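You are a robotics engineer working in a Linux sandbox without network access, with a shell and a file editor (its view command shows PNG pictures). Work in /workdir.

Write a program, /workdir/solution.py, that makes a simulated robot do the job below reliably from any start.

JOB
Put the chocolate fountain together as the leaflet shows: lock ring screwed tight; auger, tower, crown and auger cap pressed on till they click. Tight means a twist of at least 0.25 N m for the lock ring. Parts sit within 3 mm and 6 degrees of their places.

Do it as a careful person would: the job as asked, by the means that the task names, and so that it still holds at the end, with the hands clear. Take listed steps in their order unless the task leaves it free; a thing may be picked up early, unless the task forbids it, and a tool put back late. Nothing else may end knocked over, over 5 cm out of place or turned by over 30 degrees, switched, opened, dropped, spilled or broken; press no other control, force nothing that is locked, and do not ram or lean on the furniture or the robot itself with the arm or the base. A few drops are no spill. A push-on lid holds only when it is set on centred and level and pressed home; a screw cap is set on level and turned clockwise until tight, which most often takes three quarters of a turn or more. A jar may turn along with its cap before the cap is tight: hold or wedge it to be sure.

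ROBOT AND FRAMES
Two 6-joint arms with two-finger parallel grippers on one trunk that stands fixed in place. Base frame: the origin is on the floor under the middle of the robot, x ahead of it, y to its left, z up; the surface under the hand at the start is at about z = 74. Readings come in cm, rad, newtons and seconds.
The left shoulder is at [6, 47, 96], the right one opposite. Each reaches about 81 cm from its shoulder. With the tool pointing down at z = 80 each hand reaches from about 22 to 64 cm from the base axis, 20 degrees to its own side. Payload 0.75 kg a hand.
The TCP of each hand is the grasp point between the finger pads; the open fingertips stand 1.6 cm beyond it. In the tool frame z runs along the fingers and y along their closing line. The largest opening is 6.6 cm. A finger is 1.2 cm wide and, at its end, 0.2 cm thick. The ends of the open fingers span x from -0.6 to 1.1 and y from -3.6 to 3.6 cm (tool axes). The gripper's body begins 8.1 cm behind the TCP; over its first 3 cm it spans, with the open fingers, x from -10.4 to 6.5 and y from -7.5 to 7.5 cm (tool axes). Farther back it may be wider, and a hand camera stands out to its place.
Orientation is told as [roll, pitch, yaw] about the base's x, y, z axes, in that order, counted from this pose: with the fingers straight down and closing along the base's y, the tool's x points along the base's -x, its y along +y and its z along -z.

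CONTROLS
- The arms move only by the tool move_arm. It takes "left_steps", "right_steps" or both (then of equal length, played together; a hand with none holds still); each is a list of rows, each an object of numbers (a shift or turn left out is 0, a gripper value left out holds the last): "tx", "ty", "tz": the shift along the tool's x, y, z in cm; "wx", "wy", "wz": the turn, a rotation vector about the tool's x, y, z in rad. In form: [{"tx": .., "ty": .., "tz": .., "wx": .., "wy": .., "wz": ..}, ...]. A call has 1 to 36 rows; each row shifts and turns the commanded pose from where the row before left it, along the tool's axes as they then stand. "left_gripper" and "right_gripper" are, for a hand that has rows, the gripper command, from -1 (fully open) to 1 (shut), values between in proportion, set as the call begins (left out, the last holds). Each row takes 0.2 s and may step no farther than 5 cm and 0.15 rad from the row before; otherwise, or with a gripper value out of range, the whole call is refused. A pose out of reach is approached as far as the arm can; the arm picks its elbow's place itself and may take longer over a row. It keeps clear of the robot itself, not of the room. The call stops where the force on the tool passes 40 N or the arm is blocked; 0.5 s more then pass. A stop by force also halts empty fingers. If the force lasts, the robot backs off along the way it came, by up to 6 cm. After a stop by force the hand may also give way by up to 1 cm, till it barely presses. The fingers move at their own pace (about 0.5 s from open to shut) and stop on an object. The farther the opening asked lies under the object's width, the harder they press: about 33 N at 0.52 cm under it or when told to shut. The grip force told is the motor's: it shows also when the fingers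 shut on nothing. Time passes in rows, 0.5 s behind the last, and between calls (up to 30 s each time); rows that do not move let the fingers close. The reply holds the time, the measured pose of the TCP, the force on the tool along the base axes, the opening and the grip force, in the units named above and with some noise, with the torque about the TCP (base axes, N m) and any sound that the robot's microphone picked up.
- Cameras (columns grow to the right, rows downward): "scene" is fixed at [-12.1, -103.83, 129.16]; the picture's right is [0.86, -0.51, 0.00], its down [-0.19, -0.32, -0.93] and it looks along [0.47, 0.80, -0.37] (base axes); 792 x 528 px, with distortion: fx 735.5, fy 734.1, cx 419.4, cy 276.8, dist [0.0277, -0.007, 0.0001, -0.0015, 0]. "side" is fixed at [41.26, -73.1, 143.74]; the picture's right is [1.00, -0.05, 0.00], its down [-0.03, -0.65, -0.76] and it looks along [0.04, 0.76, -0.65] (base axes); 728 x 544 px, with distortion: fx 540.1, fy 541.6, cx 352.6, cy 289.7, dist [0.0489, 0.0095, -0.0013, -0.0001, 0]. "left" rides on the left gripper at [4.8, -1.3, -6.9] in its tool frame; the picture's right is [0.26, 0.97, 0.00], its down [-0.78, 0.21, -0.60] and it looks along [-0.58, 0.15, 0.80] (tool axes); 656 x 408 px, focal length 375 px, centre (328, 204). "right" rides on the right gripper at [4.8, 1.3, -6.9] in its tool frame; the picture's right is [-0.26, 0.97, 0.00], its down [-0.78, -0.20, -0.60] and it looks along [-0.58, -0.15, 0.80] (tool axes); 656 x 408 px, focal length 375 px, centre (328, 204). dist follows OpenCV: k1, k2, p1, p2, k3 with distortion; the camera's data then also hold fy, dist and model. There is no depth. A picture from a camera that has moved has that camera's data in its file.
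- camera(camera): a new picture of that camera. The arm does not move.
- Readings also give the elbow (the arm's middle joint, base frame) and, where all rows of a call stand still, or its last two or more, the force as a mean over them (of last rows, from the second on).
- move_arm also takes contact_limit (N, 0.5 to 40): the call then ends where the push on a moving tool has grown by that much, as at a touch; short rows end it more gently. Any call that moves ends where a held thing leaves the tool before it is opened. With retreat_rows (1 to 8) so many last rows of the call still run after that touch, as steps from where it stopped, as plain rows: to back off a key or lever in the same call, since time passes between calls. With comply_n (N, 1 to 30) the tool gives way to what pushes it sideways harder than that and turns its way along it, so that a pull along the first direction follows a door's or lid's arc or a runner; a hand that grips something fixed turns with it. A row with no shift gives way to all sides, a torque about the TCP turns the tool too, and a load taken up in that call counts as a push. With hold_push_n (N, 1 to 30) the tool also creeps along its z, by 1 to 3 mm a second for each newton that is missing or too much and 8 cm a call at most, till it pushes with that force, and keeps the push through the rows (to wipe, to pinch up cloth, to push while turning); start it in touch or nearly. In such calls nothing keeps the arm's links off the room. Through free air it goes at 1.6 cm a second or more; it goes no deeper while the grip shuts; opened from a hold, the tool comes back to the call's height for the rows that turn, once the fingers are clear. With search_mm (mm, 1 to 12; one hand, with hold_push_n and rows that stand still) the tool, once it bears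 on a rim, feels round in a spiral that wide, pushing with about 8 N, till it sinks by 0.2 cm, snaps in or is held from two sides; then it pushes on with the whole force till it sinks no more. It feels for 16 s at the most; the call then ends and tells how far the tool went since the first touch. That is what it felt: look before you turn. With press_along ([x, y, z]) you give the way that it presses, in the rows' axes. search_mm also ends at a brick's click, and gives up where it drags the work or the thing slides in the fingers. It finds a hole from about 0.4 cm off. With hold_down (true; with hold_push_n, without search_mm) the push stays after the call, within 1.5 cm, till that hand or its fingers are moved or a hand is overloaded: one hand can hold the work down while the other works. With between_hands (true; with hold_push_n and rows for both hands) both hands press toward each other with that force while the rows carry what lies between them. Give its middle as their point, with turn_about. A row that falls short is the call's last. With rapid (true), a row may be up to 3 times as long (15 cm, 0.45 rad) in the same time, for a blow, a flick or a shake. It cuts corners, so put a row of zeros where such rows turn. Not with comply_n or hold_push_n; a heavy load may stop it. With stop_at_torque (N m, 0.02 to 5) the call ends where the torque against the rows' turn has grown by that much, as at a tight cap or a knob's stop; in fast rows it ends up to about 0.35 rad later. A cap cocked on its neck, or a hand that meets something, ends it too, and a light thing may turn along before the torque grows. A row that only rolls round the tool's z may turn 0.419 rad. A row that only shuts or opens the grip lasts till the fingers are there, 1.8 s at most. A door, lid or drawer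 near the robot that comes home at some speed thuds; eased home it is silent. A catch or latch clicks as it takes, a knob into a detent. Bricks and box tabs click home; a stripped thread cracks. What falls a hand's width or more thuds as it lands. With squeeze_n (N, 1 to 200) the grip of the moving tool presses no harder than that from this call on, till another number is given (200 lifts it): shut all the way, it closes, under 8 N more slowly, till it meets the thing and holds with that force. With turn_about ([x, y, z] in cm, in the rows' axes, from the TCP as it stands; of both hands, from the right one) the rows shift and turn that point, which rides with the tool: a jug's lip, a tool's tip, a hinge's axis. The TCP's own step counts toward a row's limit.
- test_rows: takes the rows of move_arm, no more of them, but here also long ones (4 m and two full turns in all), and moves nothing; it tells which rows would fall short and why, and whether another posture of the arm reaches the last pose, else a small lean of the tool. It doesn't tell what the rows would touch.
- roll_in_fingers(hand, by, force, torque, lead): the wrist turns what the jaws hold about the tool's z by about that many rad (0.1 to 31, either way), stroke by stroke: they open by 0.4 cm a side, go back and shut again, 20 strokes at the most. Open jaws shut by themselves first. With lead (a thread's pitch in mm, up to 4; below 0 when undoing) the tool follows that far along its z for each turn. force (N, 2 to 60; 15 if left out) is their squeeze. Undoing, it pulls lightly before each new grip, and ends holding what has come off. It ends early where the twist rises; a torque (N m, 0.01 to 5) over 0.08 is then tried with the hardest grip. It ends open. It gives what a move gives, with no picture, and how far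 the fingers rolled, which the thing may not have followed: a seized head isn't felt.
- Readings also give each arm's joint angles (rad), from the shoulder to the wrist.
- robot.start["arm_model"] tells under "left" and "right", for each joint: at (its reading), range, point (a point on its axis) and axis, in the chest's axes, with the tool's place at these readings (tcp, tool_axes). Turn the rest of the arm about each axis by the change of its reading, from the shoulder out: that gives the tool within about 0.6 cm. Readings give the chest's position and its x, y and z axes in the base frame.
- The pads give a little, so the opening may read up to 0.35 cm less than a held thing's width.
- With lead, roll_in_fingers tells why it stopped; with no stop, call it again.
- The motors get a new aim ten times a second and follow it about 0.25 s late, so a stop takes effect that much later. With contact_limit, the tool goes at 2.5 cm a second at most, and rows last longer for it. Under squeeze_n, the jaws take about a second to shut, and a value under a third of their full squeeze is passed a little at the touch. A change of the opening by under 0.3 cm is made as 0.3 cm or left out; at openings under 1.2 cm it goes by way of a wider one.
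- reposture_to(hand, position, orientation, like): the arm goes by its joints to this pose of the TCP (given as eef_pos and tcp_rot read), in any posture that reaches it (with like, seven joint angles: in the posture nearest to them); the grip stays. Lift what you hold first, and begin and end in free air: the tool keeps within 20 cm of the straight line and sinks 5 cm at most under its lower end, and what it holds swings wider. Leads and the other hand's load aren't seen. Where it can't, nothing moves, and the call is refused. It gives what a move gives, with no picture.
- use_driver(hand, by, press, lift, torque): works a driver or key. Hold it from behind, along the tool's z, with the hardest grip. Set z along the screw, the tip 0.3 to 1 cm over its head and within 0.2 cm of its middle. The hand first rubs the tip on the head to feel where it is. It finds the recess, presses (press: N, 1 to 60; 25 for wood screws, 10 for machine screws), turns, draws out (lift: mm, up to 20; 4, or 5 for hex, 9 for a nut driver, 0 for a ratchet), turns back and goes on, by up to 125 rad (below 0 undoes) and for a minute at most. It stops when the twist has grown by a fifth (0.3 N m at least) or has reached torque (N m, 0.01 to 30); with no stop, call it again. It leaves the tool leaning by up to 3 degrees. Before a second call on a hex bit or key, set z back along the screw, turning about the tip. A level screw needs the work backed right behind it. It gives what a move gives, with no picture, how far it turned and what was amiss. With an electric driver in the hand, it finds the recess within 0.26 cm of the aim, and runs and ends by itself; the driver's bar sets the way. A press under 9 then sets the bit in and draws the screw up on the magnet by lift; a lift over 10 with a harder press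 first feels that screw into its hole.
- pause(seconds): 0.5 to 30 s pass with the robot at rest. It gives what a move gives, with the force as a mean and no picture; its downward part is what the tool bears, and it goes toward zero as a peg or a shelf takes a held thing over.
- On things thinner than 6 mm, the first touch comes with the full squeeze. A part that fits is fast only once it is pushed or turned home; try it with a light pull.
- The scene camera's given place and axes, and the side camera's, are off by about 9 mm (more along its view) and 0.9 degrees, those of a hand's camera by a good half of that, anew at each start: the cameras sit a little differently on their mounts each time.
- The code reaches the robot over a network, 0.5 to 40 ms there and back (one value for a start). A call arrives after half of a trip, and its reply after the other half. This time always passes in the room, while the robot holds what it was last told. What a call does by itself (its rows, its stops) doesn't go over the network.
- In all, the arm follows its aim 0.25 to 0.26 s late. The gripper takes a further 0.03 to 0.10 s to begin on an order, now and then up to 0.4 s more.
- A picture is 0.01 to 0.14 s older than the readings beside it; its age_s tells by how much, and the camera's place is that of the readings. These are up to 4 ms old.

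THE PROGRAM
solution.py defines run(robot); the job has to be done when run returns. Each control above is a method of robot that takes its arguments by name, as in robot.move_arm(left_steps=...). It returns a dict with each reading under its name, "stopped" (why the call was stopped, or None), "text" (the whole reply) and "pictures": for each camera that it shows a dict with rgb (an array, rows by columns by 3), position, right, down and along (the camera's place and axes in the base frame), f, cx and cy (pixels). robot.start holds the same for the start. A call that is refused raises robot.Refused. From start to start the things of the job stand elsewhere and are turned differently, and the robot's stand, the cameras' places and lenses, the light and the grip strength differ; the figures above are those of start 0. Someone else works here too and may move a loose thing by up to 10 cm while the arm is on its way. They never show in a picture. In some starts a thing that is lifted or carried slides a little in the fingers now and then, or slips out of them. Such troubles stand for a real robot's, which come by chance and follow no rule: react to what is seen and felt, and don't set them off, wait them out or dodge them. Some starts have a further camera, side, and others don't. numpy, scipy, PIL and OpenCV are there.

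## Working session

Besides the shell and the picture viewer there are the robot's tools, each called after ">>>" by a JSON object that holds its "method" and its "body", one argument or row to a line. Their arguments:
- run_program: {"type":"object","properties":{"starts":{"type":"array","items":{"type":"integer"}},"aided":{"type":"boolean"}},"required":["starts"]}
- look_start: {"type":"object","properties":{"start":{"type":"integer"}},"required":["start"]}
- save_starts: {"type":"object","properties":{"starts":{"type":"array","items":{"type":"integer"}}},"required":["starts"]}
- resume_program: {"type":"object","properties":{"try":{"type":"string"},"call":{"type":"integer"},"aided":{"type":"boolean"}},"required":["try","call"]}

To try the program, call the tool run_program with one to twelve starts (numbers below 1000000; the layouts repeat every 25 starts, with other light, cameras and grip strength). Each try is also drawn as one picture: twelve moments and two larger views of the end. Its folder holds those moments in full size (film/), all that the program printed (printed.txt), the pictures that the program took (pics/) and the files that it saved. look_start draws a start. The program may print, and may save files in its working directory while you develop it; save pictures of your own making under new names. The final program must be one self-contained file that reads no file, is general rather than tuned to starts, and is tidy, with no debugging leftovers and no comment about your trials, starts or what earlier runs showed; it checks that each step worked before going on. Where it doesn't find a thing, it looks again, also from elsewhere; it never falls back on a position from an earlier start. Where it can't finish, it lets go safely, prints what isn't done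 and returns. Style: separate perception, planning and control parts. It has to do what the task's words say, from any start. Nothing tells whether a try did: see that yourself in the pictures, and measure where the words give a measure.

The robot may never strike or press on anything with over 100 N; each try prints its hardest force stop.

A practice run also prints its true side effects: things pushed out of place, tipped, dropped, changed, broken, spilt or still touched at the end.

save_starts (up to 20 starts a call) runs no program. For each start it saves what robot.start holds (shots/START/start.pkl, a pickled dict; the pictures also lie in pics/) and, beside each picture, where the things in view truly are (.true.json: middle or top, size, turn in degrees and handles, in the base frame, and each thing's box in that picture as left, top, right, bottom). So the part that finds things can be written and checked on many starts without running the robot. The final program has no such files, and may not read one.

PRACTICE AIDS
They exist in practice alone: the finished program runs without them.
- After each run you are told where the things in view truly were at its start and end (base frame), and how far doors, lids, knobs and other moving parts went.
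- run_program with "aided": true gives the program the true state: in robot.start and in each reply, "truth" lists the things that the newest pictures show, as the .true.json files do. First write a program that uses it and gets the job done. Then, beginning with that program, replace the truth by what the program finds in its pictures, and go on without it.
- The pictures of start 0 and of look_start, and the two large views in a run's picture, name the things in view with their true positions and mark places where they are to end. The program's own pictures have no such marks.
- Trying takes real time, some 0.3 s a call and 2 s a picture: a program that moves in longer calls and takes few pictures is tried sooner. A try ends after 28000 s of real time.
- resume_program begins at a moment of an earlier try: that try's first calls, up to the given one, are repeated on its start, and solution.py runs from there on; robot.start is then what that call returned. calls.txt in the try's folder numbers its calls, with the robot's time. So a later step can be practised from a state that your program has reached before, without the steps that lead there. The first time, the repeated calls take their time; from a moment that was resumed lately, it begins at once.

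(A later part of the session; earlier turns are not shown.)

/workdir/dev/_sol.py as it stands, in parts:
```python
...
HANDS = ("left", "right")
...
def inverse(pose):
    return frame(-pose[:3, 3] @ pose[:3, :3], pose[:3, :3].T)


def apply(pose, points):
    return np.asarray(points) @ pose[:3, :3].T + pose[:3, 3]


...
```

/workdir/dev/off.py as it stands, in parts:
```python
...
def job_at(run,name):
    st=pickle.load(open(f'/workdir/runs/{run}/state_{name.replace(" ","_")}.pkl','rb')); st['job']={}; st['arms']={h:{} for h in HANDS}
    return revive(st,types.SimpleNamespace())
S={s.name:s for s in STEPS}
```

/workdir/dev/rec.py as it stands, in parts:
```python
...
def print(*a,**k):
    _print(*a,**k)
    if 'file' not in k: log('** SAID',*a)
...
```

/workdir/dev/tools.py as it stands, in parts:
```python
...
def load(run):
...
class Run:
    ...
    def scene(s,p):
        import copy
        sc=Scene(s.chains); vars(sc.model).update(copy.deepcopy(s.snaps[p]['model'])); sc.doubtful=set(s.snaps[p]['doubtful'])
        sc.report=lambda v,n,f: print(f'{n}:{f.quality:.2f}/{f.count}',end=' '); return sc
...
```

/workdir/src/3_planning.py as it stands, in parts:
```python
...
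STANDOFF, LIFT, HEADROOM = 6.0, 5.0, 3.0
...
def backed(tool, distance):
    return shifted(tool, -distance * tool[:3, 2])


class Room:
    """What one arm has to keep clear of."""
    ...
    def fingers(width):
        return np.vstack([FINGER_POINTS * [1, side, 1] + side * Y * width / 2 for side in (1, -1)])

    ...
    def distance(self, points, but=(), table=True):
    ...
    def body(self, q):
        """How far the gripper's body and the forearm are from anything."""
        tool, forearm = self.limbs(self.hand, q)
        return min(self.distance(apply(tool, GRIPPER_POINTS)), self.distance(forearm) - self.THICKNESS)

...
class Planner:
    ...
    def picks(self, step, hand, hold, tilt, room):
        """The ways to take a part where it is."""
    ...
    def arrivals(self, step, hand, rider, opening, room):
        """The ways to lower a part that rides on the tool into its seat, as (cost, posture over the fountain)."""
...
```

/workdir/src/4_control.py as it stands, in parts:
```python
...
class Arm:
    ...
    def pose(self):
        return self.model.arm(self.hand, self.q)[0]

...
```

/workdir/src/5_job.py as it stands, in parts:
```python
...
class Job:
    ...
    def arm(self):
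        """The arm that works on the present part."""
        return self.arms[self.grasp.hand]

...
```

```bash
cd /workdir/dev; cat rec.py off.py sum.sh show.sh resume.py pics.py ed.py build.py; ls ../runs | tail -20
```

```text
import pickle,time,traceback,os
np.set_printoptions(linewidth=220,suppress=True,precision=2,floatmode='fixed')
LOG=[]; OUT=open('log.txt','w') if 'OFFLINE' not in globals() else sys.stdout; NOW={}
def log(*a,**k): print(*a,file=OUT,**k); OUT.flush()
def fmt(v,n=2): return '('+' '.join('%.*f'%(n,x) for x in v)+')'
class Recorder:
    def __init__(s,robot): s.robot=robot; s.start=robot.start; s.Refused=robot.Refused; s.n=0; s.pics=0; LOG.append(('start',{},s.strip(robot.start)))
    def strip(s,r): return {k:({c:{a:b for a,b in p.items() if a!='rgb'} for c,p in v.items()} if k=='pictures' else v) for k,v in r.items()}
    def __getattr__(s,name):
        f=getattr(s.robot,name)
        def g(**kw):
            try: r=f(**kw)
            except s.Refused as e: LOG.append((name,kw,str(e))); log('REFUSED',name,e); raise
            s.n+=1; LOG.append((name,kw,s.strip(r)))
            if name=='camera':
                log(f'  #{s.n} P{s.pics}',kw['camera'][0],end=' '); s.pics+=1
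                if 'truth' in r: NOW['truth']=r['truth']
            else:
                NOW['t']=r['t']
                h=kw.get('hand') or ('left' if 'left_steps' in kw else 'right')
                extra=[l for l in r['text'].split('\n') if l.strip() and not l.startswith(('stops so far','t:','left_','right_','chest','left joints','right joints'))]
                log(f"  #{s.n} t={r['t']} {name[:4]} {h[0]}{len(kw.get(h+'_steps',[]))}",fmt(r[h+'_eef_pos']),'F'+fmt(r[h+'_contact_force'],0),'T%.2f'%r[h+'_wrist_torque'][2],'w',r[h+'_width'],r[h+'_finger_force'],*extra)
            return r
        return g
TN={'fountain base':'base','fountain basin':'basin','fountain tower':'tower','fountain crown':'crown','auger block':'block'}
def true_rel(name):
    T={TN.get(t['name'],t['name']):t for t in NOW.get('truth',[])}
    if name in T and 'base' in T:
        c=np.array(T[name]['centre'])-T['base']['centre']+[0,0,5-SHAPES[name].height/2]
        return f" TRUE{fmt(c,1)} tilt {T[name]['tilt']} yaw {T[name]['yaw']} baseyaw {T['base']['yaw']}"
    return ''
def rel(job,name):
    m=job.model; p,b=m.pose(name),m.pose('base')
    return f"{name} mid{fmt(apply(p,SHAPES[name].middle)-b[:3,3]-SHAPES[name].middle)} foot{fmt((p[:3,3]-b[:3,3])[:2])} lean{fmt(np.degrees(p[:2,2]),1)}"+true_rel(name)
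def wrap(cls,name,before=None,after=None):
    f=getattr(cls,name)
    def g(s,*a,**k):
        if before: before(s,*a,**k)
        r=f(s,*a,**k)
        if after: after(s,r,*a,**k)
        return r
    setattr(cls,name,g)
Scene.report=lambda s,v,n,f: log(f'{n}:{f.quality:.2f}/{f.count}',end=' ')
wrap(Scene,'study',after=lambda s,r,*a,**k: log('NOT '+str([n for n in r if not r[n]]) if not all(r.values()) else ''))
wrap(Model,'absorb',after=lambda s,r,*a,**k: r and log('(disturbed)',end=' '))
for _c,_n in [(Job,n) for n in ('take','bring','thread','press','press_from_above','screw','let_go','mount','set_down','recover','put_down','withdraw')]+[(Scout,n) for n in ('watch','survey','find')]+[(Arm,'sweep')]:
    wrap(_c,_n,before=lambda s,*a,_n=_n,**k: log('==',_n,*[x.name if isinstance(x,Step) else x for x in a if isinstance(x,(Step,str,float))]))
wrap(Job,'check',after=lambda s,r,step: log('    >',rel(s,step.name)))
wrap(Job,'reach_for',after=lambda s,w,*a,**k: log('    took',(w:=s.grasp).hand,'tilt %.0f cost %.1f'%(np.degrees(w.tilt),w.cost)))
wrap(Arm,'wrench',after=lambda s,r,*a: log('    WRENCH',r))
wrap(Scene,'fix',before=lambda s,n,p: log('** FIXED',n,fmt(difference(s.model.pose(n),p)*[1,1,1,57,57,57]),true_rel(n),'t',NOW.get('t')))
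_print=print
def print(*a,**k):
    _print(*a,**k)
    if 'file' not in k: log('** SAID',*a)
wrap(Arm,'learn',before=lambda s,miss,heading: log('      miss',fmt(np.degrees(miss)),fmt(heading,0)) if NOW.get('v') else None)
def _settled(s,r,rider,goal,*a,**k):
    e=s.model.miss(s.hand,s.q,rider,upright_on(goal,s.pose@rider))[0]; log('    settled',r,fmt(e[:3]),fmt(np.degrees(e[3:5]),1),'q',fmt(np.degrees(s.q),0))
wrap(Arm,'settle',after=_settled)
MOVES=[]
def _spy(name):
    f=getattr(Arm,name)
    def g(s,path,*a,**k):
        q0,b,w=s.q,s.trim,0; r=f(s,path,*a,**k); p=path if name=='follow' else [path]
        if len(p): MOVES.append(dict(kind=name,h=s.hand,q0=q0,path=np.array(p),bias=b,band=w,q=s.q,free=k.get('free',True),done=r,load=s.model.held(s.hand)))
        return r
    setattr(Arm,name,g)
_spy('follow'); _spy('swing')
def recorded(main):
    def run(robot):
        t=time.process_time()
        try: main(Recorder(robot))
        except Exception: log(''.join(l+'\n' for l in traceback.format_exc().split('\n') if l.strip(' ~^') and ', in g' not in l and 'r=f(' not in l)); print(traceback.format_exc()[-100:])
        log('cpu',time.process_time()-t)
        if 'OFFLINE' not in globals(): pickle.dump(LOG,open('log.pkl','wb')); pickle.dump(MOVES,open('moves.pkl','wb'))
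    return run
def snapshot(job,tag):
    m=job.model
    st=dict(model={k:getattr(m,k) for k in ('mounts','state','covariance','parents','anchors','joints')},heights=np.float16(job.scene.terrain.heights),
        scene={k:v for k,v in vars(job.scene).items() if isinstance(v,(set,list))},
        arms={h:{k:v for k,v in vars(a).items() if isinstance(v,(np.ndarray,float,int,bool,type(None)))} for h,a in job.arms.items()},
        reply={k:v for k,v in job.rig.reply.items() if k not in('pictures','truth')},start={k:v for k,v in LOG[0][2].items() if k not in('pictures','truth')},
        job={k:v for k,v in vars(job).items() if isinstance(v,(set,list,float,int))})
    f='state_%s.pkl'%tag.replace(' ','_')
    if 'OFFLINE' not in globals() and not os.path.exists(f): pickle.dump(st,open(f,'wb'))
wrap(Job,'accomplish',before=lambda s,step,*a: snapshot(s,step.name))
def revive(st,robot):
    robot.start=st['start']; job=_init(robot)
    job.rig.note(st['reply']); vars(job.model).update(st['model']); job.scene.terrain.heights=st['heights'].astype(float); vars(job.scene).update(st['scene']); vars(job).update(st['job'])
    for h,a in job.arms.items(): vars(a).update(st['arms'][h])
    return job
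_init=Job
def restore(blob,first):
    import base64,zlib
    st=pickle.loads(zlib.decompress(base64.b64decode(blob)))
    def make(robot): LOG[0]=('start',{},st['start']); return revive(st,robot)
    Scout.survey=lambda s: None
    f=Job.accomplish; names=[s.name for s in STEPS]
    Job.accomplish=lambda s,step,*a: f(s,step,*a) if names.index(step.name)>=names.index(first) else True
    globals()['Job']=make
run=recorded(run)
"""offline job from a saved state"""
import sys,io,pickle,types
from build import build
mod=types.ModuleType('sol'); sys.modules['sol']=mod; G=mod.__dict__; G.update(OFFLINE=1,sys=sys)
exec(compile(build(['/workdir/dev/rec.py']),'sol','exec'),G)
globals().update({k:v for k,v in G.items() if not k.startswith('__')})
def job_at(run,name):
    st=pickle.load(open(f'/workdir/runs/{run}/state_{name.replace(" ","_")}.pkl','rb')); st['job']={}; st['arms']={h:{} for h in HANDS}
    return revive(st,types.SimpleNamespace())
S={s.name:s for s in STEPS}
#!/bin/bash
# sum.sh RUN...: the outline of runs
for r in "$@"; do echo "--- $r"; grep -E "^\*\*|WRENCH|took|== (sweep|find|put_down)|stopped|thud|crack|Error|snap|== press " /workdir/runs/$r/log.txt | grep -v "stopped.*torque" | sed 's/^ *//; s/\*\* //' | awk '
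/^took/{t=t" "substr($2,1,1)$4"/"$6; next} /sweep/{t=t"S"; next} /^== press/{next} /WRENCH/{t=t" W"substr($2,1,4); next}
/heard: snap/{for(i=1;i<=NF;i++) if($i~/^F\(/) t=t" snap("$(i+2); next}
/^FIXED/{printf "%s%s:%s | ", $2, ($3=="cap"?"cap":""), t; t=""; next} {printf "\n   %s ", substr($0,1,120)}'; echo; done
#!/bin/bash
# show.sh RUN from-pattern [to-pattern]: the log without pictures and small moves
sed -n "/$2/,/${3:-^cpu}/p" /workdir/runs/$1/log.txt | grep -v "^  #[0-9]* t=[0-9.]* move [lr]1 .*[0-9]$" | grep -v "^  #[0-9]* P.*[0-9] $" | cut -c1-${W:-150}
import sys,pickle,base64,zlib,re
from build import build
run,name=sys.argv[1:3]; b=open(f'/workdir/runs/{run}/state_{name.replace(" ","_")}.pkl','rb').read(); t=pickle.loads(b)['reply']['t']
s=build(['/workdir/dev/rec.py']+sys.argv[3:])+f'\nrestore({base64.b64encode(zlib.compress(b))!r},{name!r})\n'
open('/workdir/solution.py','w').write(s)
print(t,[l for l in open(f'/workdir/runs/{run}/calls.txt') if abs(float(re.findall(r'[\d.]+(?= s)',l)[0])-t)<.6] if 0 else '')
for l in open(f'/workdir/runs/{run}/calls.txt'):
    m=re.search(r'(\d+\.\d+)',l)
    if m and abs(float(m.group(1))-t)<0.9: print(l.rstrip()[:100])
import cv2,glob,numpy as np,sys,os
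run=sys.argv[1]; cols=int(sys.argv[2]); sc=float(sys.argv[3])
f=[x for x in sorted(glob.glob(f'/workdir/runs/{run}/pics/*.png'),key=lambda f:int(os.path.basename(f).split('_')[0])) if not os.path.basename(x).startswith('000')]
ims=[]
for i in sys.argv[4:]:
    im=cv2.resize(cv2.imread(f[int(i)])[::-1,::-1],None,fx=sc,fy=sc,interpolation=cv2.INTER_AREA); cv2.putText(im,i,(5,20),0,.6,(0,255,255),2); ims.append(im)
while len(ims)%cols: ims.append(ims[0]*0)
cv2.imwrite('/workdir/dev/v.png',np.vstack([np.hstack(ims[i:i+cols]) for i in range(0,len(ims),cols)]))
def sub(f,a,b):
    f={'B':'1_base','P':'2_perception','L':'3_planning','C':'4_control','J':'5_job'}.get(f,f); f=f if '/' in f else f'/workdir/src/{f}.py'
    s=open(f).read(); assert s.count(a)==1,(f,a,s.count(a)); open(f,'w').write(s.replace(a,b))
def between(f,a,b,new):
    f={'B':'1_base','P':'2_perception','L':'3_planning','C':'4_control','J':'5_job'}.get(f,f); f=f if '/' in f else f'/workdir/src/{f}.py'
    s=open(f).read(); assert s.count(a)==1,(f,a,s.count(a)); i=s.index(a); j=s.index(b,i) if b else len(s); open(f,'w').write(s[:i]+new+s[j:])
import glob,sys
def build(extra=()):
    s=''.join(open(f).read() for f in sorted(glob.glob('/workdir/src/*.py')))
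    return s+''.join('\n\n'+open(f).read() for f in extra)
if __name__=='__main__':
    open('/workdir/solution.py','w').write(build(sys.argv[1:]))
018_start0
019_start0
020_start0
021_start1
021_start2
021_start3
021_start4
022_start1
022_start2
022_start3
022_start4
023_start1
023_start2
023_start3
023_start4
024_start1
024_start5
024_start6
024_start7
024_start8
```

```bash
cd /workdir/dev; cat > d1.py <<'E'
from off import *
import time
for run in ('024_start7','024_start8'):
    job=job_at(run,'tower'); m=job.model; P=job.planner; step=S['tower']
    sys.stdout.write(f"{run} tower {np.round(m.pose('tower')[:3,3],1)} axis {np.round(m.pose('tower')[:3,2],2)} base {np.round(m.pose('base')[:3,3],1)}\n")
    for n in m.parents: sys.stdout.write(f"   {n} {np.round(m.pose(n)[:3,3],1)}\n")
    for hand in HANDS:
        room, free = Room(job.scene, hand), Room(job.scene, hand, without=['tower'])
        for hold,tilt in itertools.product(step.holds,np.radians(step.tilts)):
            ps=list(P.picks(step,hand,hold,tilt,room))
            arr=min((c for c,_ in P.arrivals(step,hand,inverse(hold.tool(tilt)),hold.opening,free)),default=None)
            info=[]
            for g in ps:
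                tool=m.arm(hand,g.posture)[0]
                tips=min(room.distance(apply(backed(tool, back), room.fingers(hold.opening)), [step.name], False) for back in (0.3, STANDOFF / 2))
                info.append(f"cost {g.cost:.1f} tips {tips:.1f} body {room.body(g.posture):.1f} {room.body(g.approach):.1f}")
            sys.stdout.write(f"  {hand} h{hold.height} t{np.degrees(tilt):.0f} arr {arr if arr is None else round(arr,1)} {info}\n")
E
python d1.py
```

```text
024_start7 tower [ 32.60 -40.00  76.70] axis [ 0.99  0.10 -0.09] base [42.20  4.90 74.00]
   base [42.20  4.90 74.00]
   basin [42.20  5.00 80.20]
   large tier [ 36.10 -17.50  74.00]
   medium tier [ 54.10 -15.80  74.00]
   small tier [ 68.50 -26.00  74.00]
   tower [ 32.60 -40.00  76.70]
   crown [56.40 -0.90 74.00]
   lock ring [42.30  5.00 81.40]
   sealing ring [42.20  5.00 80.60]
   auger cap [60.50 39.60 74.00]
   auger [42.20  5.00 82.60]
   block [47.50 44.40 74.00]
  left h5.9 t45 arr 0.6 []
  left h5.9 t55 arr 0.0 []
  left h5.9 t65 arr 0.0 []
  left h5.9 t75 arr 2.9 []
  left h5.9 t90 arr inf []
  left h5.9 t105 arr inf []
  left h5.9 t-60 arr 0.5 []
  left h5.9 t-75 arr 0.8 []
  left h5.9 t-90 arr 0.8 []
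  left h9.1 t45 arr 0.8 []
  left h9.1 t55 arr 0.0 []
  left h9.1 t65 arr 0.0 []
  left h9.1 t75 arr 0.0 []
  left h9.1 t90 arr 0.2 []
  left h9.1 t105 arr inf []
  left h9.1 t-60 arr 0.5 []
  left h9.1 t-75 arr 0.7 []
  left h9.1 t-90 arr 1.8 []
  right h5.9 t45 arr 0.6 ['cost inf tips 0.0 body -0.2 1.4']
  right h5.9 t55 arr 0.0 ['cost inf tips 0.0 body 0.0 1.4']
  right h5.9 t65 arr 0.1 ['cost inf tips 0.0 body 0.0 1.0']
  right h5.9 t75 arr 3.0 ['cost inf tips 0.0 body 0.0 1.4']
  right h5.9 t90 arr inf ['cost inf tips 0.0 body 0.0 1.4']
  right h5.9 t105 arr inf ['cost inf tips 0.0 body 0.0 2.2']
  right h5.9 t-60 arr 0.5 []
  right h5.9 t-75 arr 0.7 []
  right h5.9 t-90 arr 1.6 []
  right h9.1 t45 arr 0.6 ['cost inf tips 1.0 body -0.5 2.4']
  right h9.1 t55 arr 0.0 ['cost inf tips 1.0 body 0.0 2.4']
  right h9.1 t65 arr 0.0 ['cost inf tips 1.0 body 0.0 2.4']
  right h9.1 t75 arr 0.0 ['cost inf tips 0.0 body 0.0 1.7']
  right h9.1 t90 arr 0.3 ['cost inf tips 0.0 body 0.0 1.4']
  right h9.1 t105 arr inf ['cost inf tips 0.0 body 0.0 1.4']
  right h9.1 t-60 arr 0.4 []
  right h9.1 t-75 arr 0.8 []
  right h9.1 t-90 arr 1.5 []
024_start8 tower [ 60.80 -27.70  76.80] axis [ 0.67 -0.73 -0.10] base [51.30  5.90 74.00]
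   base [51.30  5.90 74.00]
   basin [51.30  5.90 80.20]
   large tier [ 36.80 -13.80  74.00]
   medium tier [ 54.30 -14.00  74.00]
   small tier [ 32.60 -30.80  74.00]
   tower [ 60.80 -27.70  76.80]
   crown [ 49.20 -27.30  74.00]
   lock ring [51.30  5.90 81.40]
   sealing ring [51.40  5.90 80.70]
   auger cap [55.80 25.90 74.00]
   auger [51.30  5.90 82.60]
   block [51.10 40.40 74.00]
  left h5.9 t45 arr 0.6 []
  left h5.9 t55 arr 0.0 []
  left h5.9 t65 arr 0.1 []
  left h5.9 t75 arr 3.0 []
  left h5.9 t90 arr inf []
  left h5.9 t105 arr inf []
  left h5.9 t-60 arr 0.5 []
  left h5.9 t-75 arr 0.7 []
  left h5.9 t-90 arr 2.0 []
  left h9.1 t45 arr 0.6 []
  left h9.1 t55 arr 0.0 []
  left h9.1 t65 arr 0.0 []
  left h9.1 t75 arr 0.0 []
  left h9.1 t90 arr 0.3 []
  left h9.1 t105 arr inf []
  left h9.1 t-60 arr 0.4 []
  left h9.1 t-75 arr 0.7 []
  left h9.1 t-90 arr 1.8 []
  right h5.9 t45 arr None []
  right h5.9 t55 arr 0.1 []
  right h5.9 t65 arr 0.1 []
  right h5.9 t75 arr 3.0 []
  right h5.9 t90 arr inf []
  right h5.9 t105 arr inf ['cost 3.0 tips 8.1 body 2.4 8.1']
  right h5.9 t-60 arr 0.5 []
  right h5.9 t-75 arr 0.8 []
  right h5.9 t-90 arr 1.4 []
  right h9.1 t45 arr None []
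  right h9.1 t55 arr 1.0 []
  right h9.1 t65 arr 0.0 []
  right h9.1 t75 arr 0.0 []
  right h9.1 t90 arr 0.3 []
  right h9.1 t105 arr inf []
  right h9.1 t-60 arr 0.5 []
  right h9.1 t-75 arr 0.7 []
  right h9.1 t-90 arr 1.4 []
```

```bash
cd /workdir/runs; ls 024_start7 024_start7/film | head -40; cat 024_start7/printed.txt | tail -30
```

```text
024_start7:
calls.txt
film
film.png
log.pkl
log.txt
moves.pkl
pics
printed.txt
solution.py
state_auger.pkl
state_basin.pkl
state_lock_ring.pkl
state_sealing_ring.pkl
state_tower.pkl

024_start7/film:
00_0s.png
01_17s.png
02_62s.png
03_80s.png
04_104s.png
05_127s.png
06_161s.png
07_188s.png
08_236s.png
09_278s.png
10_347s.png
11_407s.png
tower: the tower is out of reach
tower: the tower is out of reach
tower: the tower is out of reach
tower: the tower is out of reach
tower: the tower is out of reach
tower: the tower is out of reach
tower: the tower is out of reach
Not put on: tower, large tier, medium tier, small tier, crown, auger cap
```

```bash
cd /workdir; ls shots/7 shots/7/pics; python - <<'E'
import cv2,numpy as np
ims=[]
for s in (7,8):
    import glob
    f=sorted(glob.glob(f'/workdir/shots/{s}/pics/*scene.png'))+sorted(glob.glob(f'/workdir/shots/{s}/pics/*side.png'))
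    for x in f:
        im=cv2.imread(x); ims.append(cv2.resize(im,(792,528)))
    print(f)
while len(ims)%2: ims.append(ims[0]*0)
cv2.imwrite('/workdir/dev/v.png',np.vstack([np.hstack(ims[i:i+2]) for i in range(0,len(ims),2)]))
E
```

```text
shots/7:
pics
start.pkl

shots/7/pics:
000_left.json
000_left.png
000_left.true.json
000_right.json
000_right.png
000_right.true.json
000_scene.json
000_scene.png
000_scene.true.json
000_side.json
000_side.png
000_side.true.json
['/workdir/shots/7/pics/000_scene.png', '/workdir/shots/7/pics/000_side.png']
['/workdir/shots/8/pics/000_scene.png', '/workdir/shots/8/pics/000_side.png']
```

View /workdir/dev/v.png

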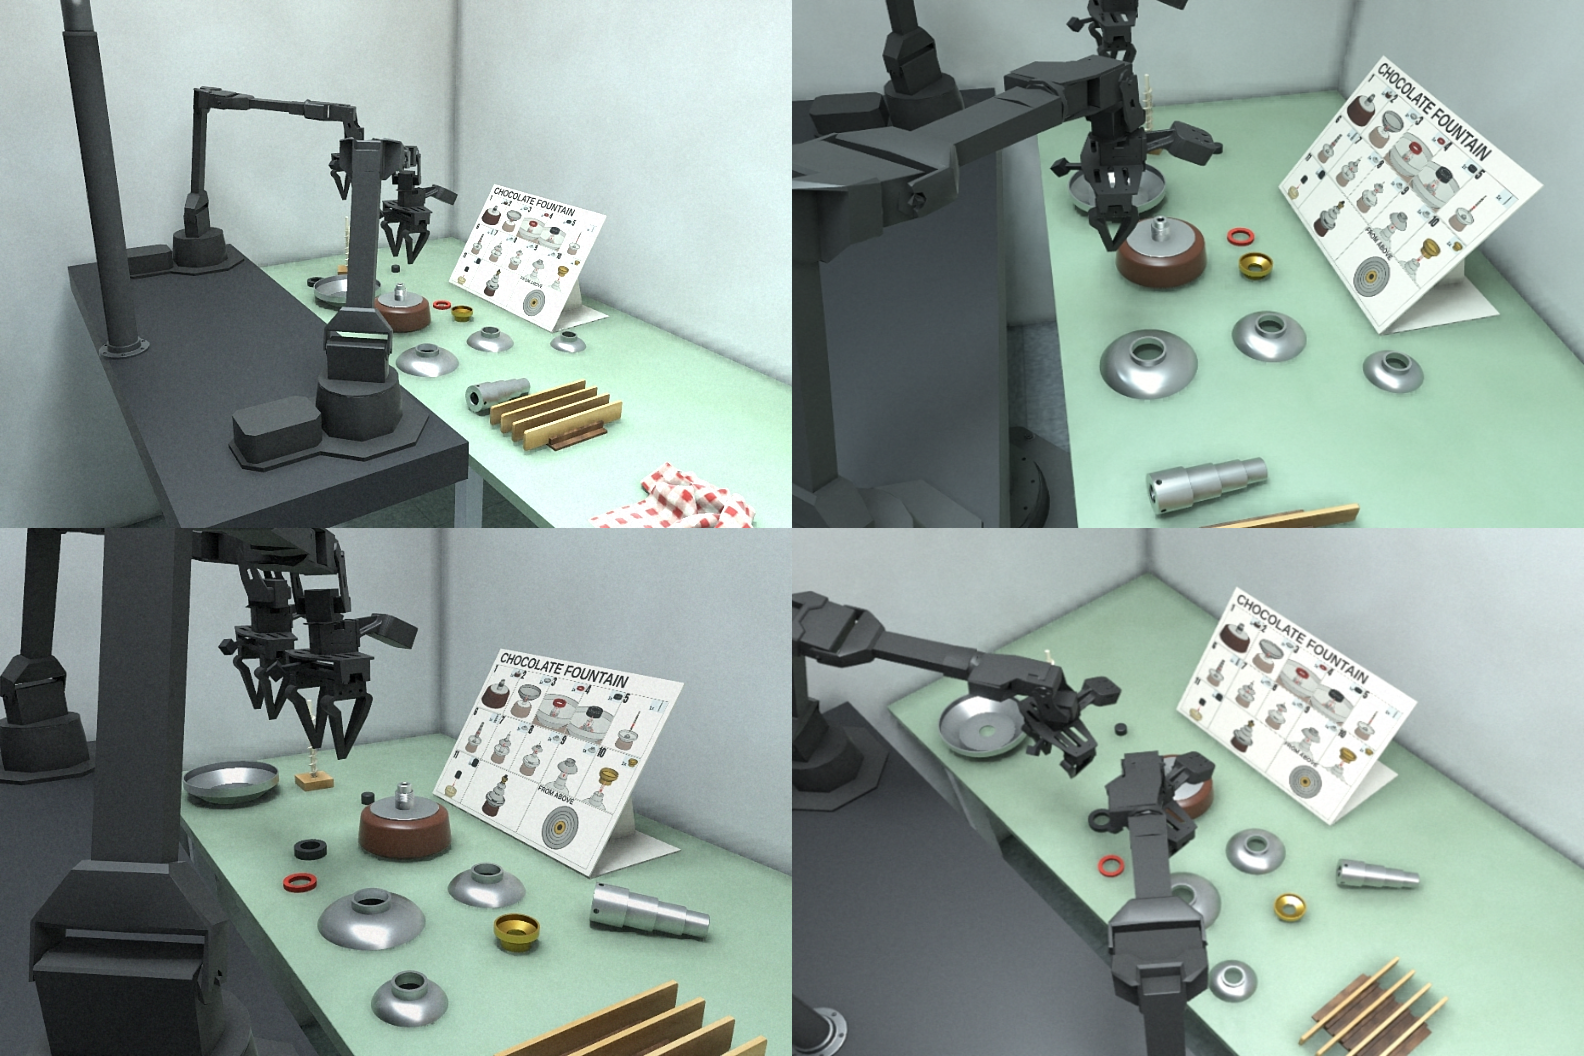

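```bash
cd /workdir/dev; cat > d2.py <<'E'
from off import *
import json,glob
w=sys.stdout.write
job=job_at('024_start7','tower'); T=job.scene.terrain
h=T.heights
w('     '+' '.join('%3d'%y for y in range(-62,-32))+'\n')
for x in range(26,58):
    w('%3d  '%x+' '.join('%3d'%h[x+10,y+80] for y in range(-62,-32))+'\n')
for s in range(15):
    th={}
    for f in glob.glob(f'/workdir/shots/{s}/pics/*.true.json'):
        d=json.load(open(f)); d=d if isinstance(d,list) else d.get('things',d)
        for t in d: th[t['name']]=t
    if s==7:
        for t in th.values(): w(str({k:v for k,v in t.items() if k!='box'})+'\n')
    t=th['fountain tower']; b=th['fountain base']
    w(f"{s} tower {t['centre']} yaw {t['yaw']} tilt {t['tilt']} base {b['centre']}\n")
E
python d2.py
```

```text
     -62 -61 -60 -59 -58 -57 -56 -55 -54 -53 -52 -51 -50 -49 -48 -47 -46 -45 -44 -43 -42 -41 -40 -39 -38 -37 -36 -35 -34 -33
 26    0   0   0   0   0   0   0   0   0   0   0   0   0   0   0   0   0   0   0   0   0   0   0   0   0   0   0   0   0   0
 27    0   0   0   0   0   0   0   0   0   0   0   0   0   0   0   0   0   0   0   0   0   0   0   0   0   0   0   0   0   0
 28    0   0   0   0   0   0   0   0   0   0   0   0   0   0   0   0   0   0   0   0   0   0   0   0   0   0   0   0   0   0
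 29    0   0   0   0   0   0   0   0   0   0   0   0   0   0   0   0   0   0   0   0   0   0   0   0   0   0   0   0   0   0
 30    0   0   0   0   0   0   0   0   0   0   0   0   0   0   0   0   0   0   0   0   0   0   0   0   0   0   0   0   0   0
 31    0   0   0   0   0   0   0   0   0   0   0   0   0   0   0   0   0   0   0   0   0   0   0   0   0   0   0   0   0   0
 32    0   0   0   0   0   0   6   0   0   6   0   0   0   0   0   0   0   0   0   0   0   0   0   0   0   0   0   0   0   0
 33    0   0   0   0   1   3   6   0   2   6   0   0   6   0   0   3   0   0   0   0   0   0   0   0   0   0   0   0   0   0
 34    0   0   0   0   1   3   6   0   2   6   0   1   6   0   0   4   0   0   0   0   0   0   0   0   0   0   0   0   0   0
 35    0   0   0   0   1   3   6   0   2  10   0   1   6   0   0   3   0   0   0   0   0   0   0   0   0   0   0   0   0   0
 36    0   0   0   0   1   4   6   0   3  10   0   1  13   0   0  16   0   0   0   0   0   0   0   0   0   0   0   0   0   0
 37    0   0   0   0   2   4   6   6   8  10  10  13  13  13  16  20   6   8   0   0   0   0   0   0   0   0   0   0   0   0
 38    0   0   0   0   2   4   6   6   8  10  10  13  13  16  16  20  20  20   0   0   0   0   0   0   0   0   0   0   0   0
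 39    0   0   0   0   2   4   6   6   8  10  10  13  13  16  16  20  20  20   0   0   0   0   0   0   0   0   0   0   0   0
 40    0   0   0   0   2   4   6   6   8  10  10  13  13  16  16  20  20  20   0   0   0   0   0   0   0   0   0   0   0   0
 41    0   0   0   0   2   4   6   8   8  10  10  13  13  16  16  20  20   8   0   0   0   0   0   0   0   0   0   0   0   0
 42    0   0   0   0   2   4   6   8   8  10  10  13  13  16  13  20  13  10   0   0   0   0   0   0   0   0   0   0   0   0
 43    0   0   0   0   2   4   6   8   8  10  10  13  13  16  13  20  13   8   0   0   0   0   0   0   0   0   0   0   0   0
 44    0   0   0   0   2   4   6   8   8  10  13  13  13  10  13  20  13   8   0   0   0   0   0   0   0   0   0   0   0   0
 45    0   0   0   0   2   4   6   8   8  13  16  10  13  10  13   8  10   8   0   0   0   0   0   0   0   0   0   0   0   0
 46    0   0   0   0   2   4   6   8  10  13   8  10   6   8  13   6  10   8   0   0   0   0   0   0   0   0   0   0   0   0
 47    0   0   0   0   2   4   6   8  10   6   8  16   6   8   6   6  10   6   0   0   0   0   0   0   0   0   0   0   0   0
 48    0   0   0   0   2   4   6   8   4   6   8   3   6  10   3   6  10   4   0   0   0   0   0   0   0   0   0   0   0   0
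 49    0   0   0   0   2   3   6   4   4   6   3   2   6   4   2   6   6   2   0   0   0   0   0   0   0   0   0   0   0   0
 50    0   0   0   0   0   2   6   0   0   6   0   0   6   0   0   0   0   0   0   0   0   0   0   0   0   0   0   0   0   0
 51    0   0   0   0   0   3   6   0   0   6   0   0   6   0   0   0   0   0   0   0   0   0   0   0   0   0   0   0   0   0
 52    0   0   0   0   0   3   6   0   0   6   0   0   6   0   0   0   0   0   0   0   0   0   0   0   0   0   0   0   0   0
 53    0   0   0   0   0   3   6   0   0   6   0   0   6   0   0   0   0   0   0   0   0   0   0   0   0   0   0   0   0   0
 54    0   0   0   0   0   3   6   0   0   6   0   0   6   0   0   0   0   0   0   0   0   0   0   0   0   0   0   0   0   0
 55    0   0   0   0   0   0   0   0   0   0   0   0   0   0   0   0   0   0   0   0   0   0   0   0   0   0   0   0   0   0
 56    0   0   0   0   0   0   0   0   0   0   0   0   0   0   0   0   0   0   0   0   0   0   0   0   0   0   0   0   0   0
 57    0   0   0   0   0   0   0   0   0   0   0   0   0   0   0   0   0   0   0   0   0   0   0   0   0   0   0   0   0   0
0 tower [46.5, -34.2, 76.2] yaw -166.0 tilt 96 base [46.5, 5.0, 79.0]
1 tower [49.5, -22.1, 76.2] yaw 157.0 tilt 96 base [34.7, 3.9, 79.0]
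2 tower [64.9, -39.4, 76.2] yaw 144.0 tilt 96 base [50.9, 5.9, 79.0]
3 tower [50.5, -30.5, 76.2] yaw -176.0 tilt 96 base [46.3, 9.4, 79.0]
4 tower [62.1, -32.7, 76.2] yaw -73.0 tilt 96 base [38.0, 5.5, 79.0]
5 tower [54.5, -33.7, 76.2] yaw 3.0 tilt 96 base [38.4, 12.5, 79.0]
6 tower [49.1, -33.0, 76.2] yaw 28.0 tilt 96 base [47.0, 7.0, 79.0]
{'name': 'fountain base', 'centre': [42.2, 5.5, 79.0], 'size': [15.0, 15.0, 10.0], 'yaw': 175.0, 'tilt': 0, 'foot_top_z': [74.0, 84.0]}
{'name': 'fountain basin', 'centre': [37.9, 26.1, 76.0], 'size': [17.6, 17.3, 4.0], 'yaw': 92.0, 'tilt': 0, 'foot_top_z': [74.0, 78.0]}
{'name': 'sealing ring', 'centre': [56.7, 9.6, 74.4], 'size': [4.6, 4.6, 0.8], 'yaw': -48.0, 'tilt': 0, 'foot_top_z': [74.0, 74.8]}
{'name': 'large tier', 'centre': [36.4, -17.0, 75.8], 'size': [13.6, 13.3, 3.5], 'yaw': 62.0, 'tilt': 0, 'foot_top_z': [74.0, 77.5]}
{'name': 'medium tier', 'centre': [54.3, -15.0, 75.5], 'size': [10.7, 10.5, 3.1], 'yaw': -18.0, 'tilt': 0, 'foot_top_z': [74.0, 77.1]}
{'name': 'small tier', 'centre': [68.7, -25.0, 75.3], 'size': [8.0, 7.8, 2.7], 'yaw': 151.0, 'tilt': 0, 'foot_top_z': [74.0, 76.7]}
{'name': 'lock ring', 'centre': [35.3, 41.1, 74.7], 'size': [5.0, 5.0, 1.4], 'yaw': -176.0, 'tilt': 0, 'foot_top_z': [74.0, 75.4]}
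{'name': 'auger', 'centre': [46.9, 45.0, 82.8], 'size': [1.9, 1.9, 16.6], 'yaw': 64.0, 'tilt': 0, 'foot_top_z': [74.5, 91.1]}
{'name': 'fountain tower', 'centre': [39.8, -38.6, 76.2], 'size': [4.9, 4.9, 13.5], 'yaw': 7.0, 'tilt': 96, 'foot_top_z': [73.1, 79.3]}
{'name': 'fountain crown', 'centre': [56.4, -0.2, 75.3], 'size': [5.4, 5.4, 2.6], 'yaw': -61.0, 'tilt': 0, 'foot_top_z': [74.0, 76.6]}
{'name': 'auger cap', 'centre': [59.9, 40.4, 74.9], 'size': [2.5, 2.5, 1.8], 'yaw': -166.0, 'tilt': 0, 'foot_top_z': [74.0, 75.8]}
{'name': 'auger block', 'centre': [46.9, 45.0, 74.9], 'size': [6.0, 6.0, 1.8], 'yaw': -116.0, 'tilt': 0, 'foot_top_z': [74.0, 75.8]}
{'name': 'basket slat', 'centre': [43.5, -48.9, 76.4], 'size': [22.1, 0.6, 3.6], 'yaw': 0.0, 'tilt': 0, 'foot_top_z': [74.6, 78.2]}
7 tower [39.8, -38.6, 76.2] yaw 7.0 tilt 96 base [42.2, 5.5, 79.0]
8 tower [65.4, -32.3, 76.2] yaw -47.0 tilt 96 base [52.5, 6.1, 79.0]
9 tower [58.5, -35.8, 76.2] yaw 15.0 tilt 96 base [37.4, 6.7, 79.0]
10 tower [55.1, -34.1, 76.2] yaw 78.0 tilt 96 base [35.3, 7.7, 79.0]
11 tower [36.0, -20.9, 76.2] yaw -112.0 tilt 96 base [53.0, 0.8, 79.0]
12 tower [64.4, -27.0, 76.2] yaw 170.0 tilt 96 base [43.9, 13.8, 79.0]
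13 tower [52.1, -26.6, 76.2] yaw 134.0 tilt 96 base [42.1, 5.7, 79.0]
14 tower [36.0, -38.8, 76.2] yaw -163.0 tilt 96 base [41.1, 5.9, 79.0]
```

```bash
cd /workdir/dev; W=190 ./show.sh 024_start6 "== mount auger" "== find" | tail -45; echo ------; grep -n "== press auger" -A14 ../runs/024_start5/log.txt | cut -c1-200 | head -60
```

```text
  #309 P129 r base:0.69/64 basin:0.88/329 (disturbed) lock ring:0.83/111 sealing ring:1.00/25 auger:0.78/262 (disturbed) 
    > auger mid(-0.28 0.30 9.89) foot(-0.34 0.31) lean(0.4 -0.1) TRUE(-0.2 -0.3 10.3) tilt 0 yaw 31.0 baseyaw -137.0
    settled False (0.18 0.09 0.26) (0.1 -0.4) q (44 17 89 6 29 -14)
    > auger mid(-0.02 -0.07 10.29) foot(-0.09 -0.01) lean(0.5 -0.5) TRUE(0.0 -0.6 10.7) tilt 1 yaw 31.0 baseyaw -137.0
    settled True (-0.02 0.03 0.02) (-0.1 -0.1) q (44 16 89 6 29 -14)
  #318 t=394.3 move l4 (46.81 6.59 100.57) F(1 -2 6) T0.02 w 0.67 33.1
  #320 P134 r base:0.68/65 basin:0.84/326 lock ring:0.83/110 sealing ring:1.00/25 auger:0.75/262 (disturbed) 
    > auger mid(-0.00 0.10 9.79) foot(0.04 0.03) lean(-0.3 0.4) TRUE(0.0 -0.4 10.0) tilt 1 yaw 31.0 baseyaw -137.0
== sweep
  #321 t=401.2 move l28 (46.88 6.58 100.55) F(-7 6 2) T0.03 w 0.67 33.4
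  #323 P136 r base:0.75/65 basin:0.83/327 lock ring:0.83/110 sealing ring:1.00/25 auger:0.78/264 (disturbed) 
    > auger mid(-0.05 0.19 9.69) foot(-0.17 0.44) lean(0.9 -1.7) TRUE(0.0 -0.3 10.0) tilt 1 yaw 31.0 baseyaw -137.0
  #324 t=403.3 move l4 (46.87 6.77 100.55) F(4 -5 4) T0.01 w 0.67 32.9
== press auger
  #325 t=404.6 move l4 (46.85 6.74 100.53) F(0 0 10) T-0.01 w 0.67 32.8
  #326 t=406.0 move l4 (46.81 6.74 100.51) F(2 -3 15) T0.05 w 0.67 32.8
  #327 t=407.3 move l4 (46.82 6.76 100.50) F(2 -1 21) T-0.02 w 0.69 32.7
  #328 t=408.7 move l4 (46.77 6.70 100.49) F(2 -4 25) T0.05 w 0.69 32.7
  #329 t=410.0 move l4 (46.66 6.77 100.29) F(0 -0 26) T0.00 w 0.7 32.7
  #330 t=411.3 move l4 (46.39 6.72 99.87) F(2 -2 35) T-0.11 w 0.69 32.5
  #331 t=412.8 move l4 (46.08 6.44 99.91) F(-1 -1 -0) T0.09 w 0.67 33.2 stopped in row 4 (left hand): the force on the tool passed its limit at 40 N (the readings are from after the stop); t
  #332 t=414.0 move l3 (46.09 6.50 100.34) F(1 -2 -3) T0.04 w 0.67 32.8
  #333 P137 l auger:0.92/84 (disturbed) 
    > auger mid(-0.23 0.00 10.24) foot(0.26 0.11) lean(-3.4 -0.8) TRUE(-0.2 -0.4 10.4) tilt 4 yaw 28.0 baseyaw -137.0
== let_go auger base
  #336 t=417.1 move l5 (43.12 9.94 105.49) F(6 -5 0) T-0.06 w 2.77 0.1 heard: thud
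  #337 P139 l auger:0.28/36 NOT ['auger']
  #338 P140 r base:0.75/72 basin:0.82/326 lock ring:0.88/110 sealing ring:1.00/25 auger:0.05/261 NOT ['auger']
  #339 P141 l 
  #340 P142 r base:0.72/72 basin:0.82/328 lock ring:0.86/110 sealing ring:1.00/25 auger:0.05/266 NOT ['auger']
** SAID auger: the auger is not where it should be
== recover auger
  #341 t=420.1 move l5 (40.00 13.31 110.35) F(6 -5 1) T-0.03 w 2.77 0.1
== mount auger
== find auger
== mount auger
== find auger
== mount auger
== find auger
== mount auger
== find auger
== mount auger
== find auger
== mount auger
== find auger
------
535:== press auger
536-  #264 t=329.0 move l4 (39.79 15.40 98.36) F(0 0 11) T0.00 w 0.65 33.1
537-  #265 t=330.4 move l4 (39.47 15.11 98.37) F(-0 -2 15) T0.06 w 0.65 33.4
538-  #266 t=331.7 move l4 (38.92 14.55 98.26) F(1 -3 19) T-0.04 w 0.66 32.9
539-  #267 t=333.1 move l4 (38.75 14.42 98.27) F(-0 1 27) T0.17 w 0.73 33.0
540-  #268 t=334.4 move l4 (38.74 14.44 98.25) F(1 2 31) T0.23 w 0.84 33.0
541-  #269 t=335.7 move l4 (38.72 14.47 98.25) F(1 1 37) T0.24 w 0.99 32.6
542-  #270 t=337.5 move l4 (38.73 14.52 98.14) F(-0 0 1) T-0.05 w 1.22 32.6 stopped in row 4 (left hand): the force on the tool passed its limit at 45 N (the readings are from after the stop); the com
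543-  #271 t=338.7 move l3 (38.72 14.50 98.15) F(-1 0 -3) T0.09 w 1.2 33.0
544-  #272 P105 l auger:0.17/152 NOT ['auger']
545-  #273 P106 r base:0.72/81 basin:0.85/275 lock ring:0.87/89 auger:0.44/167 NOT ['auger']
546-  #274 P107 l auger:0.20/155 NOT ['auger']
547-  #275 P108 r base:0.70/81 basin:0.83/275 lock ring:0.85/89 auger:0.50/165 NOT ['auger']
548-** SAID auger: the auger is not where it should be
549-== recover auger
--
612:== press auger
613-  #319 t=388.5 move l4 (39.62 15.90 97.70) F(1 -1 5) T0.07 w 0.61 33.1
614-  #320 t=389.8 move l4 (39.25 15.51 97.64) F(1 -2 12) T0.06 w 0.63 33.1
615-  #321 t=391.1 move l4 (38.88 15.17 97.59) F(1 -2 17) T-0.01 w 0.66 33.2
616-  #322 t=392.5 move l4 (38.84 15.15 97.57) F(2 -1 22) T0.17 w 0.73 32.6
617-  #323 t=394.6 move l4 (37.60 15.75 92.93) F(0 0 -2) T0.02 w 0.0 25.6 stopped in row 4 (left hand): the held thing left the tool; the commanded pose is now the measured one
618-  #324 t=395.8 move l3 (37.61 15.73 93.15) F(-0 1 -4) T0.00 w 0.0 26.3
619-** SAID auger: the auger has slipped out of the fingers
620-== recover auger
621-  #325 t=396.8 move l1 (37.60 15.72 93.22) F(-1 1 -5) T0.02 w 2.81 0.1
622-  #326 t=398.5 move l6 (33.82 20.02 94.91) F(3 -3 -6) T-0.06 w 2.81 0.0
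623-== mount auger
624-== find auger
625-  #327 t=400.8 repo r0 (27.73 -39.59 105.84) F(4 3 2) T-0.07 w 6.6 0.0
626-  #328 t=401.7 move l1 (33.90 20.19 94.97) F(3 -3 -5) T-0.04 w 6.6 0.1
--
650:== press auger
651-  #349 t=429.9 move l4 (38.62 13.91 98.50) F(0 -1 10) T0.04 w 0.65 33.0
652-  #350 t=431.2 move l4 (38.41 13.70 98.50) F(0 -2 15) T0.03 w 0.65 32.9
653-  #351 t=432.6 move l4 (38.12 13.42 98.45) F(0 -2 20) T-0.02 w 0.68 32.8
654-  #352 t=434.1 move l4 (38.34 13.71 98.32) F(2 -1 23) T-0.02 w 0.78 33.0 heard: snap
655-  #353 t=435.3 move l3 (38.54 13.88 98.35) F(0 -0 0) T0.04 w 0.76 32.7
656-  #354 P130 l auger:0.81/101 
657-  #355 P131 r 
658-    > auger mid(-0.72 -0.65 8.49) foot(-0.66 -0.70) lean(-0.4 0.3) TRUE(-0.1 0.0 8.6) tilt 0 yaw -12.0 baseyaw 106.0
659-== let_go auger base
660-  #356 t=436.6 move l1 (38.58 13.88 98.42) F(1 -0 0) T-0.01 w 2.75 0.0
661-  #357 t=438.4 move l6 (34.80 17.36 101.34) F(5 -4 -0) T-0.06 w 2.75 0.0
662-  #358 P132 l auger:0.91/67 
663-  #359 P133 r 
664-    > auger mid(-0.64 -0.62 8.45) foot(-0.61 -0.66) lean(-0.2 0.2) TRUE(0.0 0.0 8.6) tilt 0 yaw -12.0 baseyaw 106.0
--
1181:== press auger cap
1182-  #721 t=784.0 move l4 (38.94 12.50 101.86) F(-3 3 9) T0.00 w 0.79 0.5
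1183-  #722 t=785.4 move l4 (38.92 12.51 101.82) F(1 -1 16) T0.01 w 0.79 0.4
1184-  #723 t=786.7 move l4 (38.90 12.52 101.73) F(1 0 22) T-0.05 w 0.79 0.7 heard: snap
1185-  #724 t=788.1 move l3 (38.98 12.47 101.76) F(1 -1 2) T-0.04 w 0.79 1.1
1186-  #725 t=789.6 move l5 (37.88 12.72 107.70) F(1 -0 -3) T-0.01 w 0.79 0.1
1187-  #726 t=790.8 move l1 (37.78 12.69 108.04) F(-2 2 -4) T0.10 w 6.55 0.1
1188-  #727 P293 l basin:0.82/38 crown:0.91/154 auger cap:0.84/68 
1189-  #728 P294 r 
1190-    > auger cap mid(-0.20 -0.00 24.63) foot(-0.20 0.02) lean(0.1 -1.7) TRUE(0.0 0.0 24.2) tilt 0 yaw -20.0 baseyaw 100.0
1191-** SAID auger cap: the auger cap is not home
1192-== recover auger cap
```

```bash
cd /workdir/dev; for r in 023_start2 023_start3 023_start4 024_start1 024_start7 024_start8; do echo $r; grep "== mount auger$" -A200 ../runs/$r/log.txt | grep -E "took" | head -1;  grep "== press auger$" -B3 -A10 ../runs/$r/log.txt | grep -v " P[0-9]" | cut -c1-130 | head -14; done
```

```text
023_start2
    took left tilt 90 cost 0.0
    > auger mid(-0.09 -0.00 9.07) foot(-0.10 -0.06) lean(0.1 0.4) TRUE(0.0 0.0 9.1) tilt 0 yaw 39.0 baseyaw -75.0
== press auger
  #308 t=370.1 move l2 (48.90 6.21 98.81) F(-0 1 4) T-0.03 w 0.67 33.6
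  #309 t=371.4 move l4 (49.04 6.37 98.77) F(0 0 9) T-0.01 w 0.67 33.0
  #310 t=372.7 move l4 (49.37 6.73 98.71) F(-0 1 18) T-0.02 w 0.67 33.1
  #311 t=374.0 move l4 (49.58 6.96 98.62) F(0 -2 19) T-0.09 w 0.67 33.1 heard: snap
  #312 t=375.1 move l3 (49.58 6.97 98.64) F(-2 1 0) T-0.07 w 0.67 33.1
    > auger mid(0.47 0.64 8.64) foot(0.10 0.29) lean(2.5 2.5) TRUE(0.4 0.5 8.6) tilt 5 yaw 42.0 baseyaw -75.0
== let_go auger base
  #315 t=376.8 move l1 (49.42 6.81 98.61) F(-2 2 0) T-0.01 w 2.78 0.3
023_start3
    took left tilt 15 cost 0.0
    > auger mid(0.01 0.05 9.38) foot(0.06 0.16) lean(-0.3 -0.8) TRUE(0.0 0.1 9.4) tilt 0 yaw 31.0 baseyaw -84.0
== press auger
  #274 t=337.1 move l3 (46.56 9.38 99.29) F(9 -8 3) T0.08 w 0.66 31.9
  #275 t=338.4 move l4 (46.56 9.36 99.27) F(-5 6 6) T0.02 w 0.66 32.3
  #276 t=339.7 move l4 (46.58 9.38 99.18) F(-2 2 14) T0.01 w 0.66 31.8 heard: snap
  #277 t=340.8 move l3 (46.58 9.38 99.18) F(-5 5 -2) T-0.06 w 0.66 32.6
    > auger mid(0.06 0.01 8.38) foot(0.04 0.08) lean(0.1 -0.5) TRUE(0.1 0.0 8.6) tilt 1 yaw 32.0 baseyaw -84.0
== let_go auger base
  #280 t=342.6 move l1 (46.55 9.35 99.19) F(-5 3 -3) T0.02 w 2.77 0.0
  #281 t=344.1 move l5 (45.49 10.47 105.02) F(0 -1 -3) T0.13 w 2.77 0.1
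023_start4
    took left tilt 15 cost 0.0
    > auger mid(-0.03 0.06 9.23) foot(-0.02 0.02) lean(-0.1 0.3) TRUE(-0.1 0.0 9.2) tilt 0 yaw 24.0 baseyaw -47.0
== press auger
  #297 t=360.0 move l3 (37.97 5.84 99.58) F(-3 3 1) T0.00 w 0.66 27.6
  #298 t=361.3 move l4 (38.00 5.88 99.56) F(3 -2 11) T-0.01 w 0.66 28.1
  #299 t=362.7 move l4 (38.07 5.97 99.50) F(3 -4 17) T0.05 w 0.66 27.9
  #300 t=364.0 move l4 (38.04 6.06 99.41) F(1 -3 21) T-0.02 w 0.66 28.2 heard: snap
  #301 t=365.2 move l3 (38.04 6.01 99.42) F(1 -1 -3) T-0.03 w 0.66 28.2
    > auger mid(0.04 0.14 8.69) foot(0.05 0.05) lean(-0.1 0.6) TRUE(0.0 0.1 8.6) tilt 1 yaw 24.0 baseyaw -47.0
== let_go auger base
  #304 t=366.9 move l1 (38.05 6.02 99.42) F(1 -2 -1) T0.05 w 2.75 0.2
024_start1
    took left tilt 60 cost 0.0
    > auger mid(0.22 0.22 9.43) foot(0.30 0.31) lean(-0.6 -0.6) TRUE(0.1 0.1 9.5) tilt 2 yaw 50.0 baseyaw -28.0
  #271 t=333.5 move l4 (35.35 5.99 98.10) F(0 0 4) T0.00 w 0.68 33.2
== press auger
  #272 t=334.8 move l4 (35.28 5.90 98.07) F(0 -1 10) T0.00 w 0.68 32.8
  #273 t=336.2 move l4 (35.10 5.82 98.03) F(-2 -1 15) T0.01 w 0.68 33.7
  #274 t=337.5 move l4 (34.76 5.59 97.92) F(0 -4 18) T0.05 w 0.68 32.9 heard: snap
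  #275 t=338.9 move l3 (35.01 5.70 97.98) F(2 -2 -2) T0.12 w 0.68 32.7
    > auger mid(0.00 0.11 8.49) foot(0.18 0.20) lean(-1.2 -0.7) TRUE(-0.1 -0.1 8.6) tilt 0 yaw 46.0 baseyaw -28.0
== let_go auger base
  #278 t=340.5 move l1 (35.10 5.72 98.10) F(3 -1 0) T-0.02 w 2.77 0.0
  #279 t=342.0 move l5 (32.04 10.16 100.56) F(3 -6 -1) T-0.02 w 2.77 0.1
024_start7
    took left tilt 75 cost 0.0
    > auger mid(-0.05 0.04 9.11) foot(-0.07 0.01) lean(0.1 0.2) TRUE(0.0 0.0 9.1) tilt 0 yaw 14.0 baseyaw 175.0
  #281 t=348.9 move l2 (41.52 5.71 98.06) F(1 0 5) T-0.02 w 0.65 33.2
== press auger
  #282 t=350.2 move l4 (41.47 5.71 98.05) F(-1 0 9) T0.01 w 0.65 33.0
  #283 t=351.6 move l4 (41.43 5.74 97.98) F(1 -0 14) T-0.07 w 0.68 33.5 heard: snap
  #284 t=352.7 move l3 (41.38 5.69 97.95) F(-2 2 -1) T0.09 w 0.68 33.2
    > auger mid(-0.04 -0.03 8.57) foot(-0.02 -0.09) lean(-0.2 0.4) TRUE(0.1 -0.1 8.6) tilt 0 yaw 13.0 baseyaw 175.0
== let_go auger base
  #287 t=354.4 move l1 (41.38 5.69 97.94) F(-1 1 -1) T0.04 w 2.76 0.0
  #288 t=356.1 move l6 (37.71 10.04 99.34) F(4 -4 -2) T-0.02 w 2.76 0.0
024_start8
    took left tilt 90 cost 0.0
    > auger mid(-0.03 0.06 9.09) foot(-0.02 0.06) lean(-0.1 -0.0) TRUE(-0.1 0.0 9.1) tilt 0 yaw 60.0 baseyaw 133.0
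  #347 t=393.4 move l2 (50.34 6.98 98.61) F(-3 4 4) T-0.05 w 0.66 33.1
== press auger
  #348 t=394.7 move l4 (50.33 6.96 98.59) F(2 -2 9) T0.07 w 0.66 33.1
  #349 t=396.0 move l4 (50.41 7.03 98.54) F(-0 -0 17) T0.02 w 0.66 32.7
  #350 t=397.4 move l4 (50.46 7.08 98.52) F(1 0 22) T-0.04 w 0.66 33.1
  #351 t=398.7 move l4 (50.43 7.08 98.46) F(-0 -0 24) T-0.11 w 0.66 32.9 heard: snap
  #352 t=399.8 move l3 (50.34 6.99 98.48) F(-1 0 -0) T-0.15 w 0.66 32.9
    > auger mid(-0.04 0.02 8.63) foot(-0.04 -0.09) lean(0.0 0.7) TRUE(0.0 0.0 8.6) tilt 0 yaw 60.0 baseyaw 133.0
== let_go auger base
  #355 t=401.4 move l1 (50.30 6.91 98.53) F(-2 0 1) T0.02 w 2.77 0.1
```

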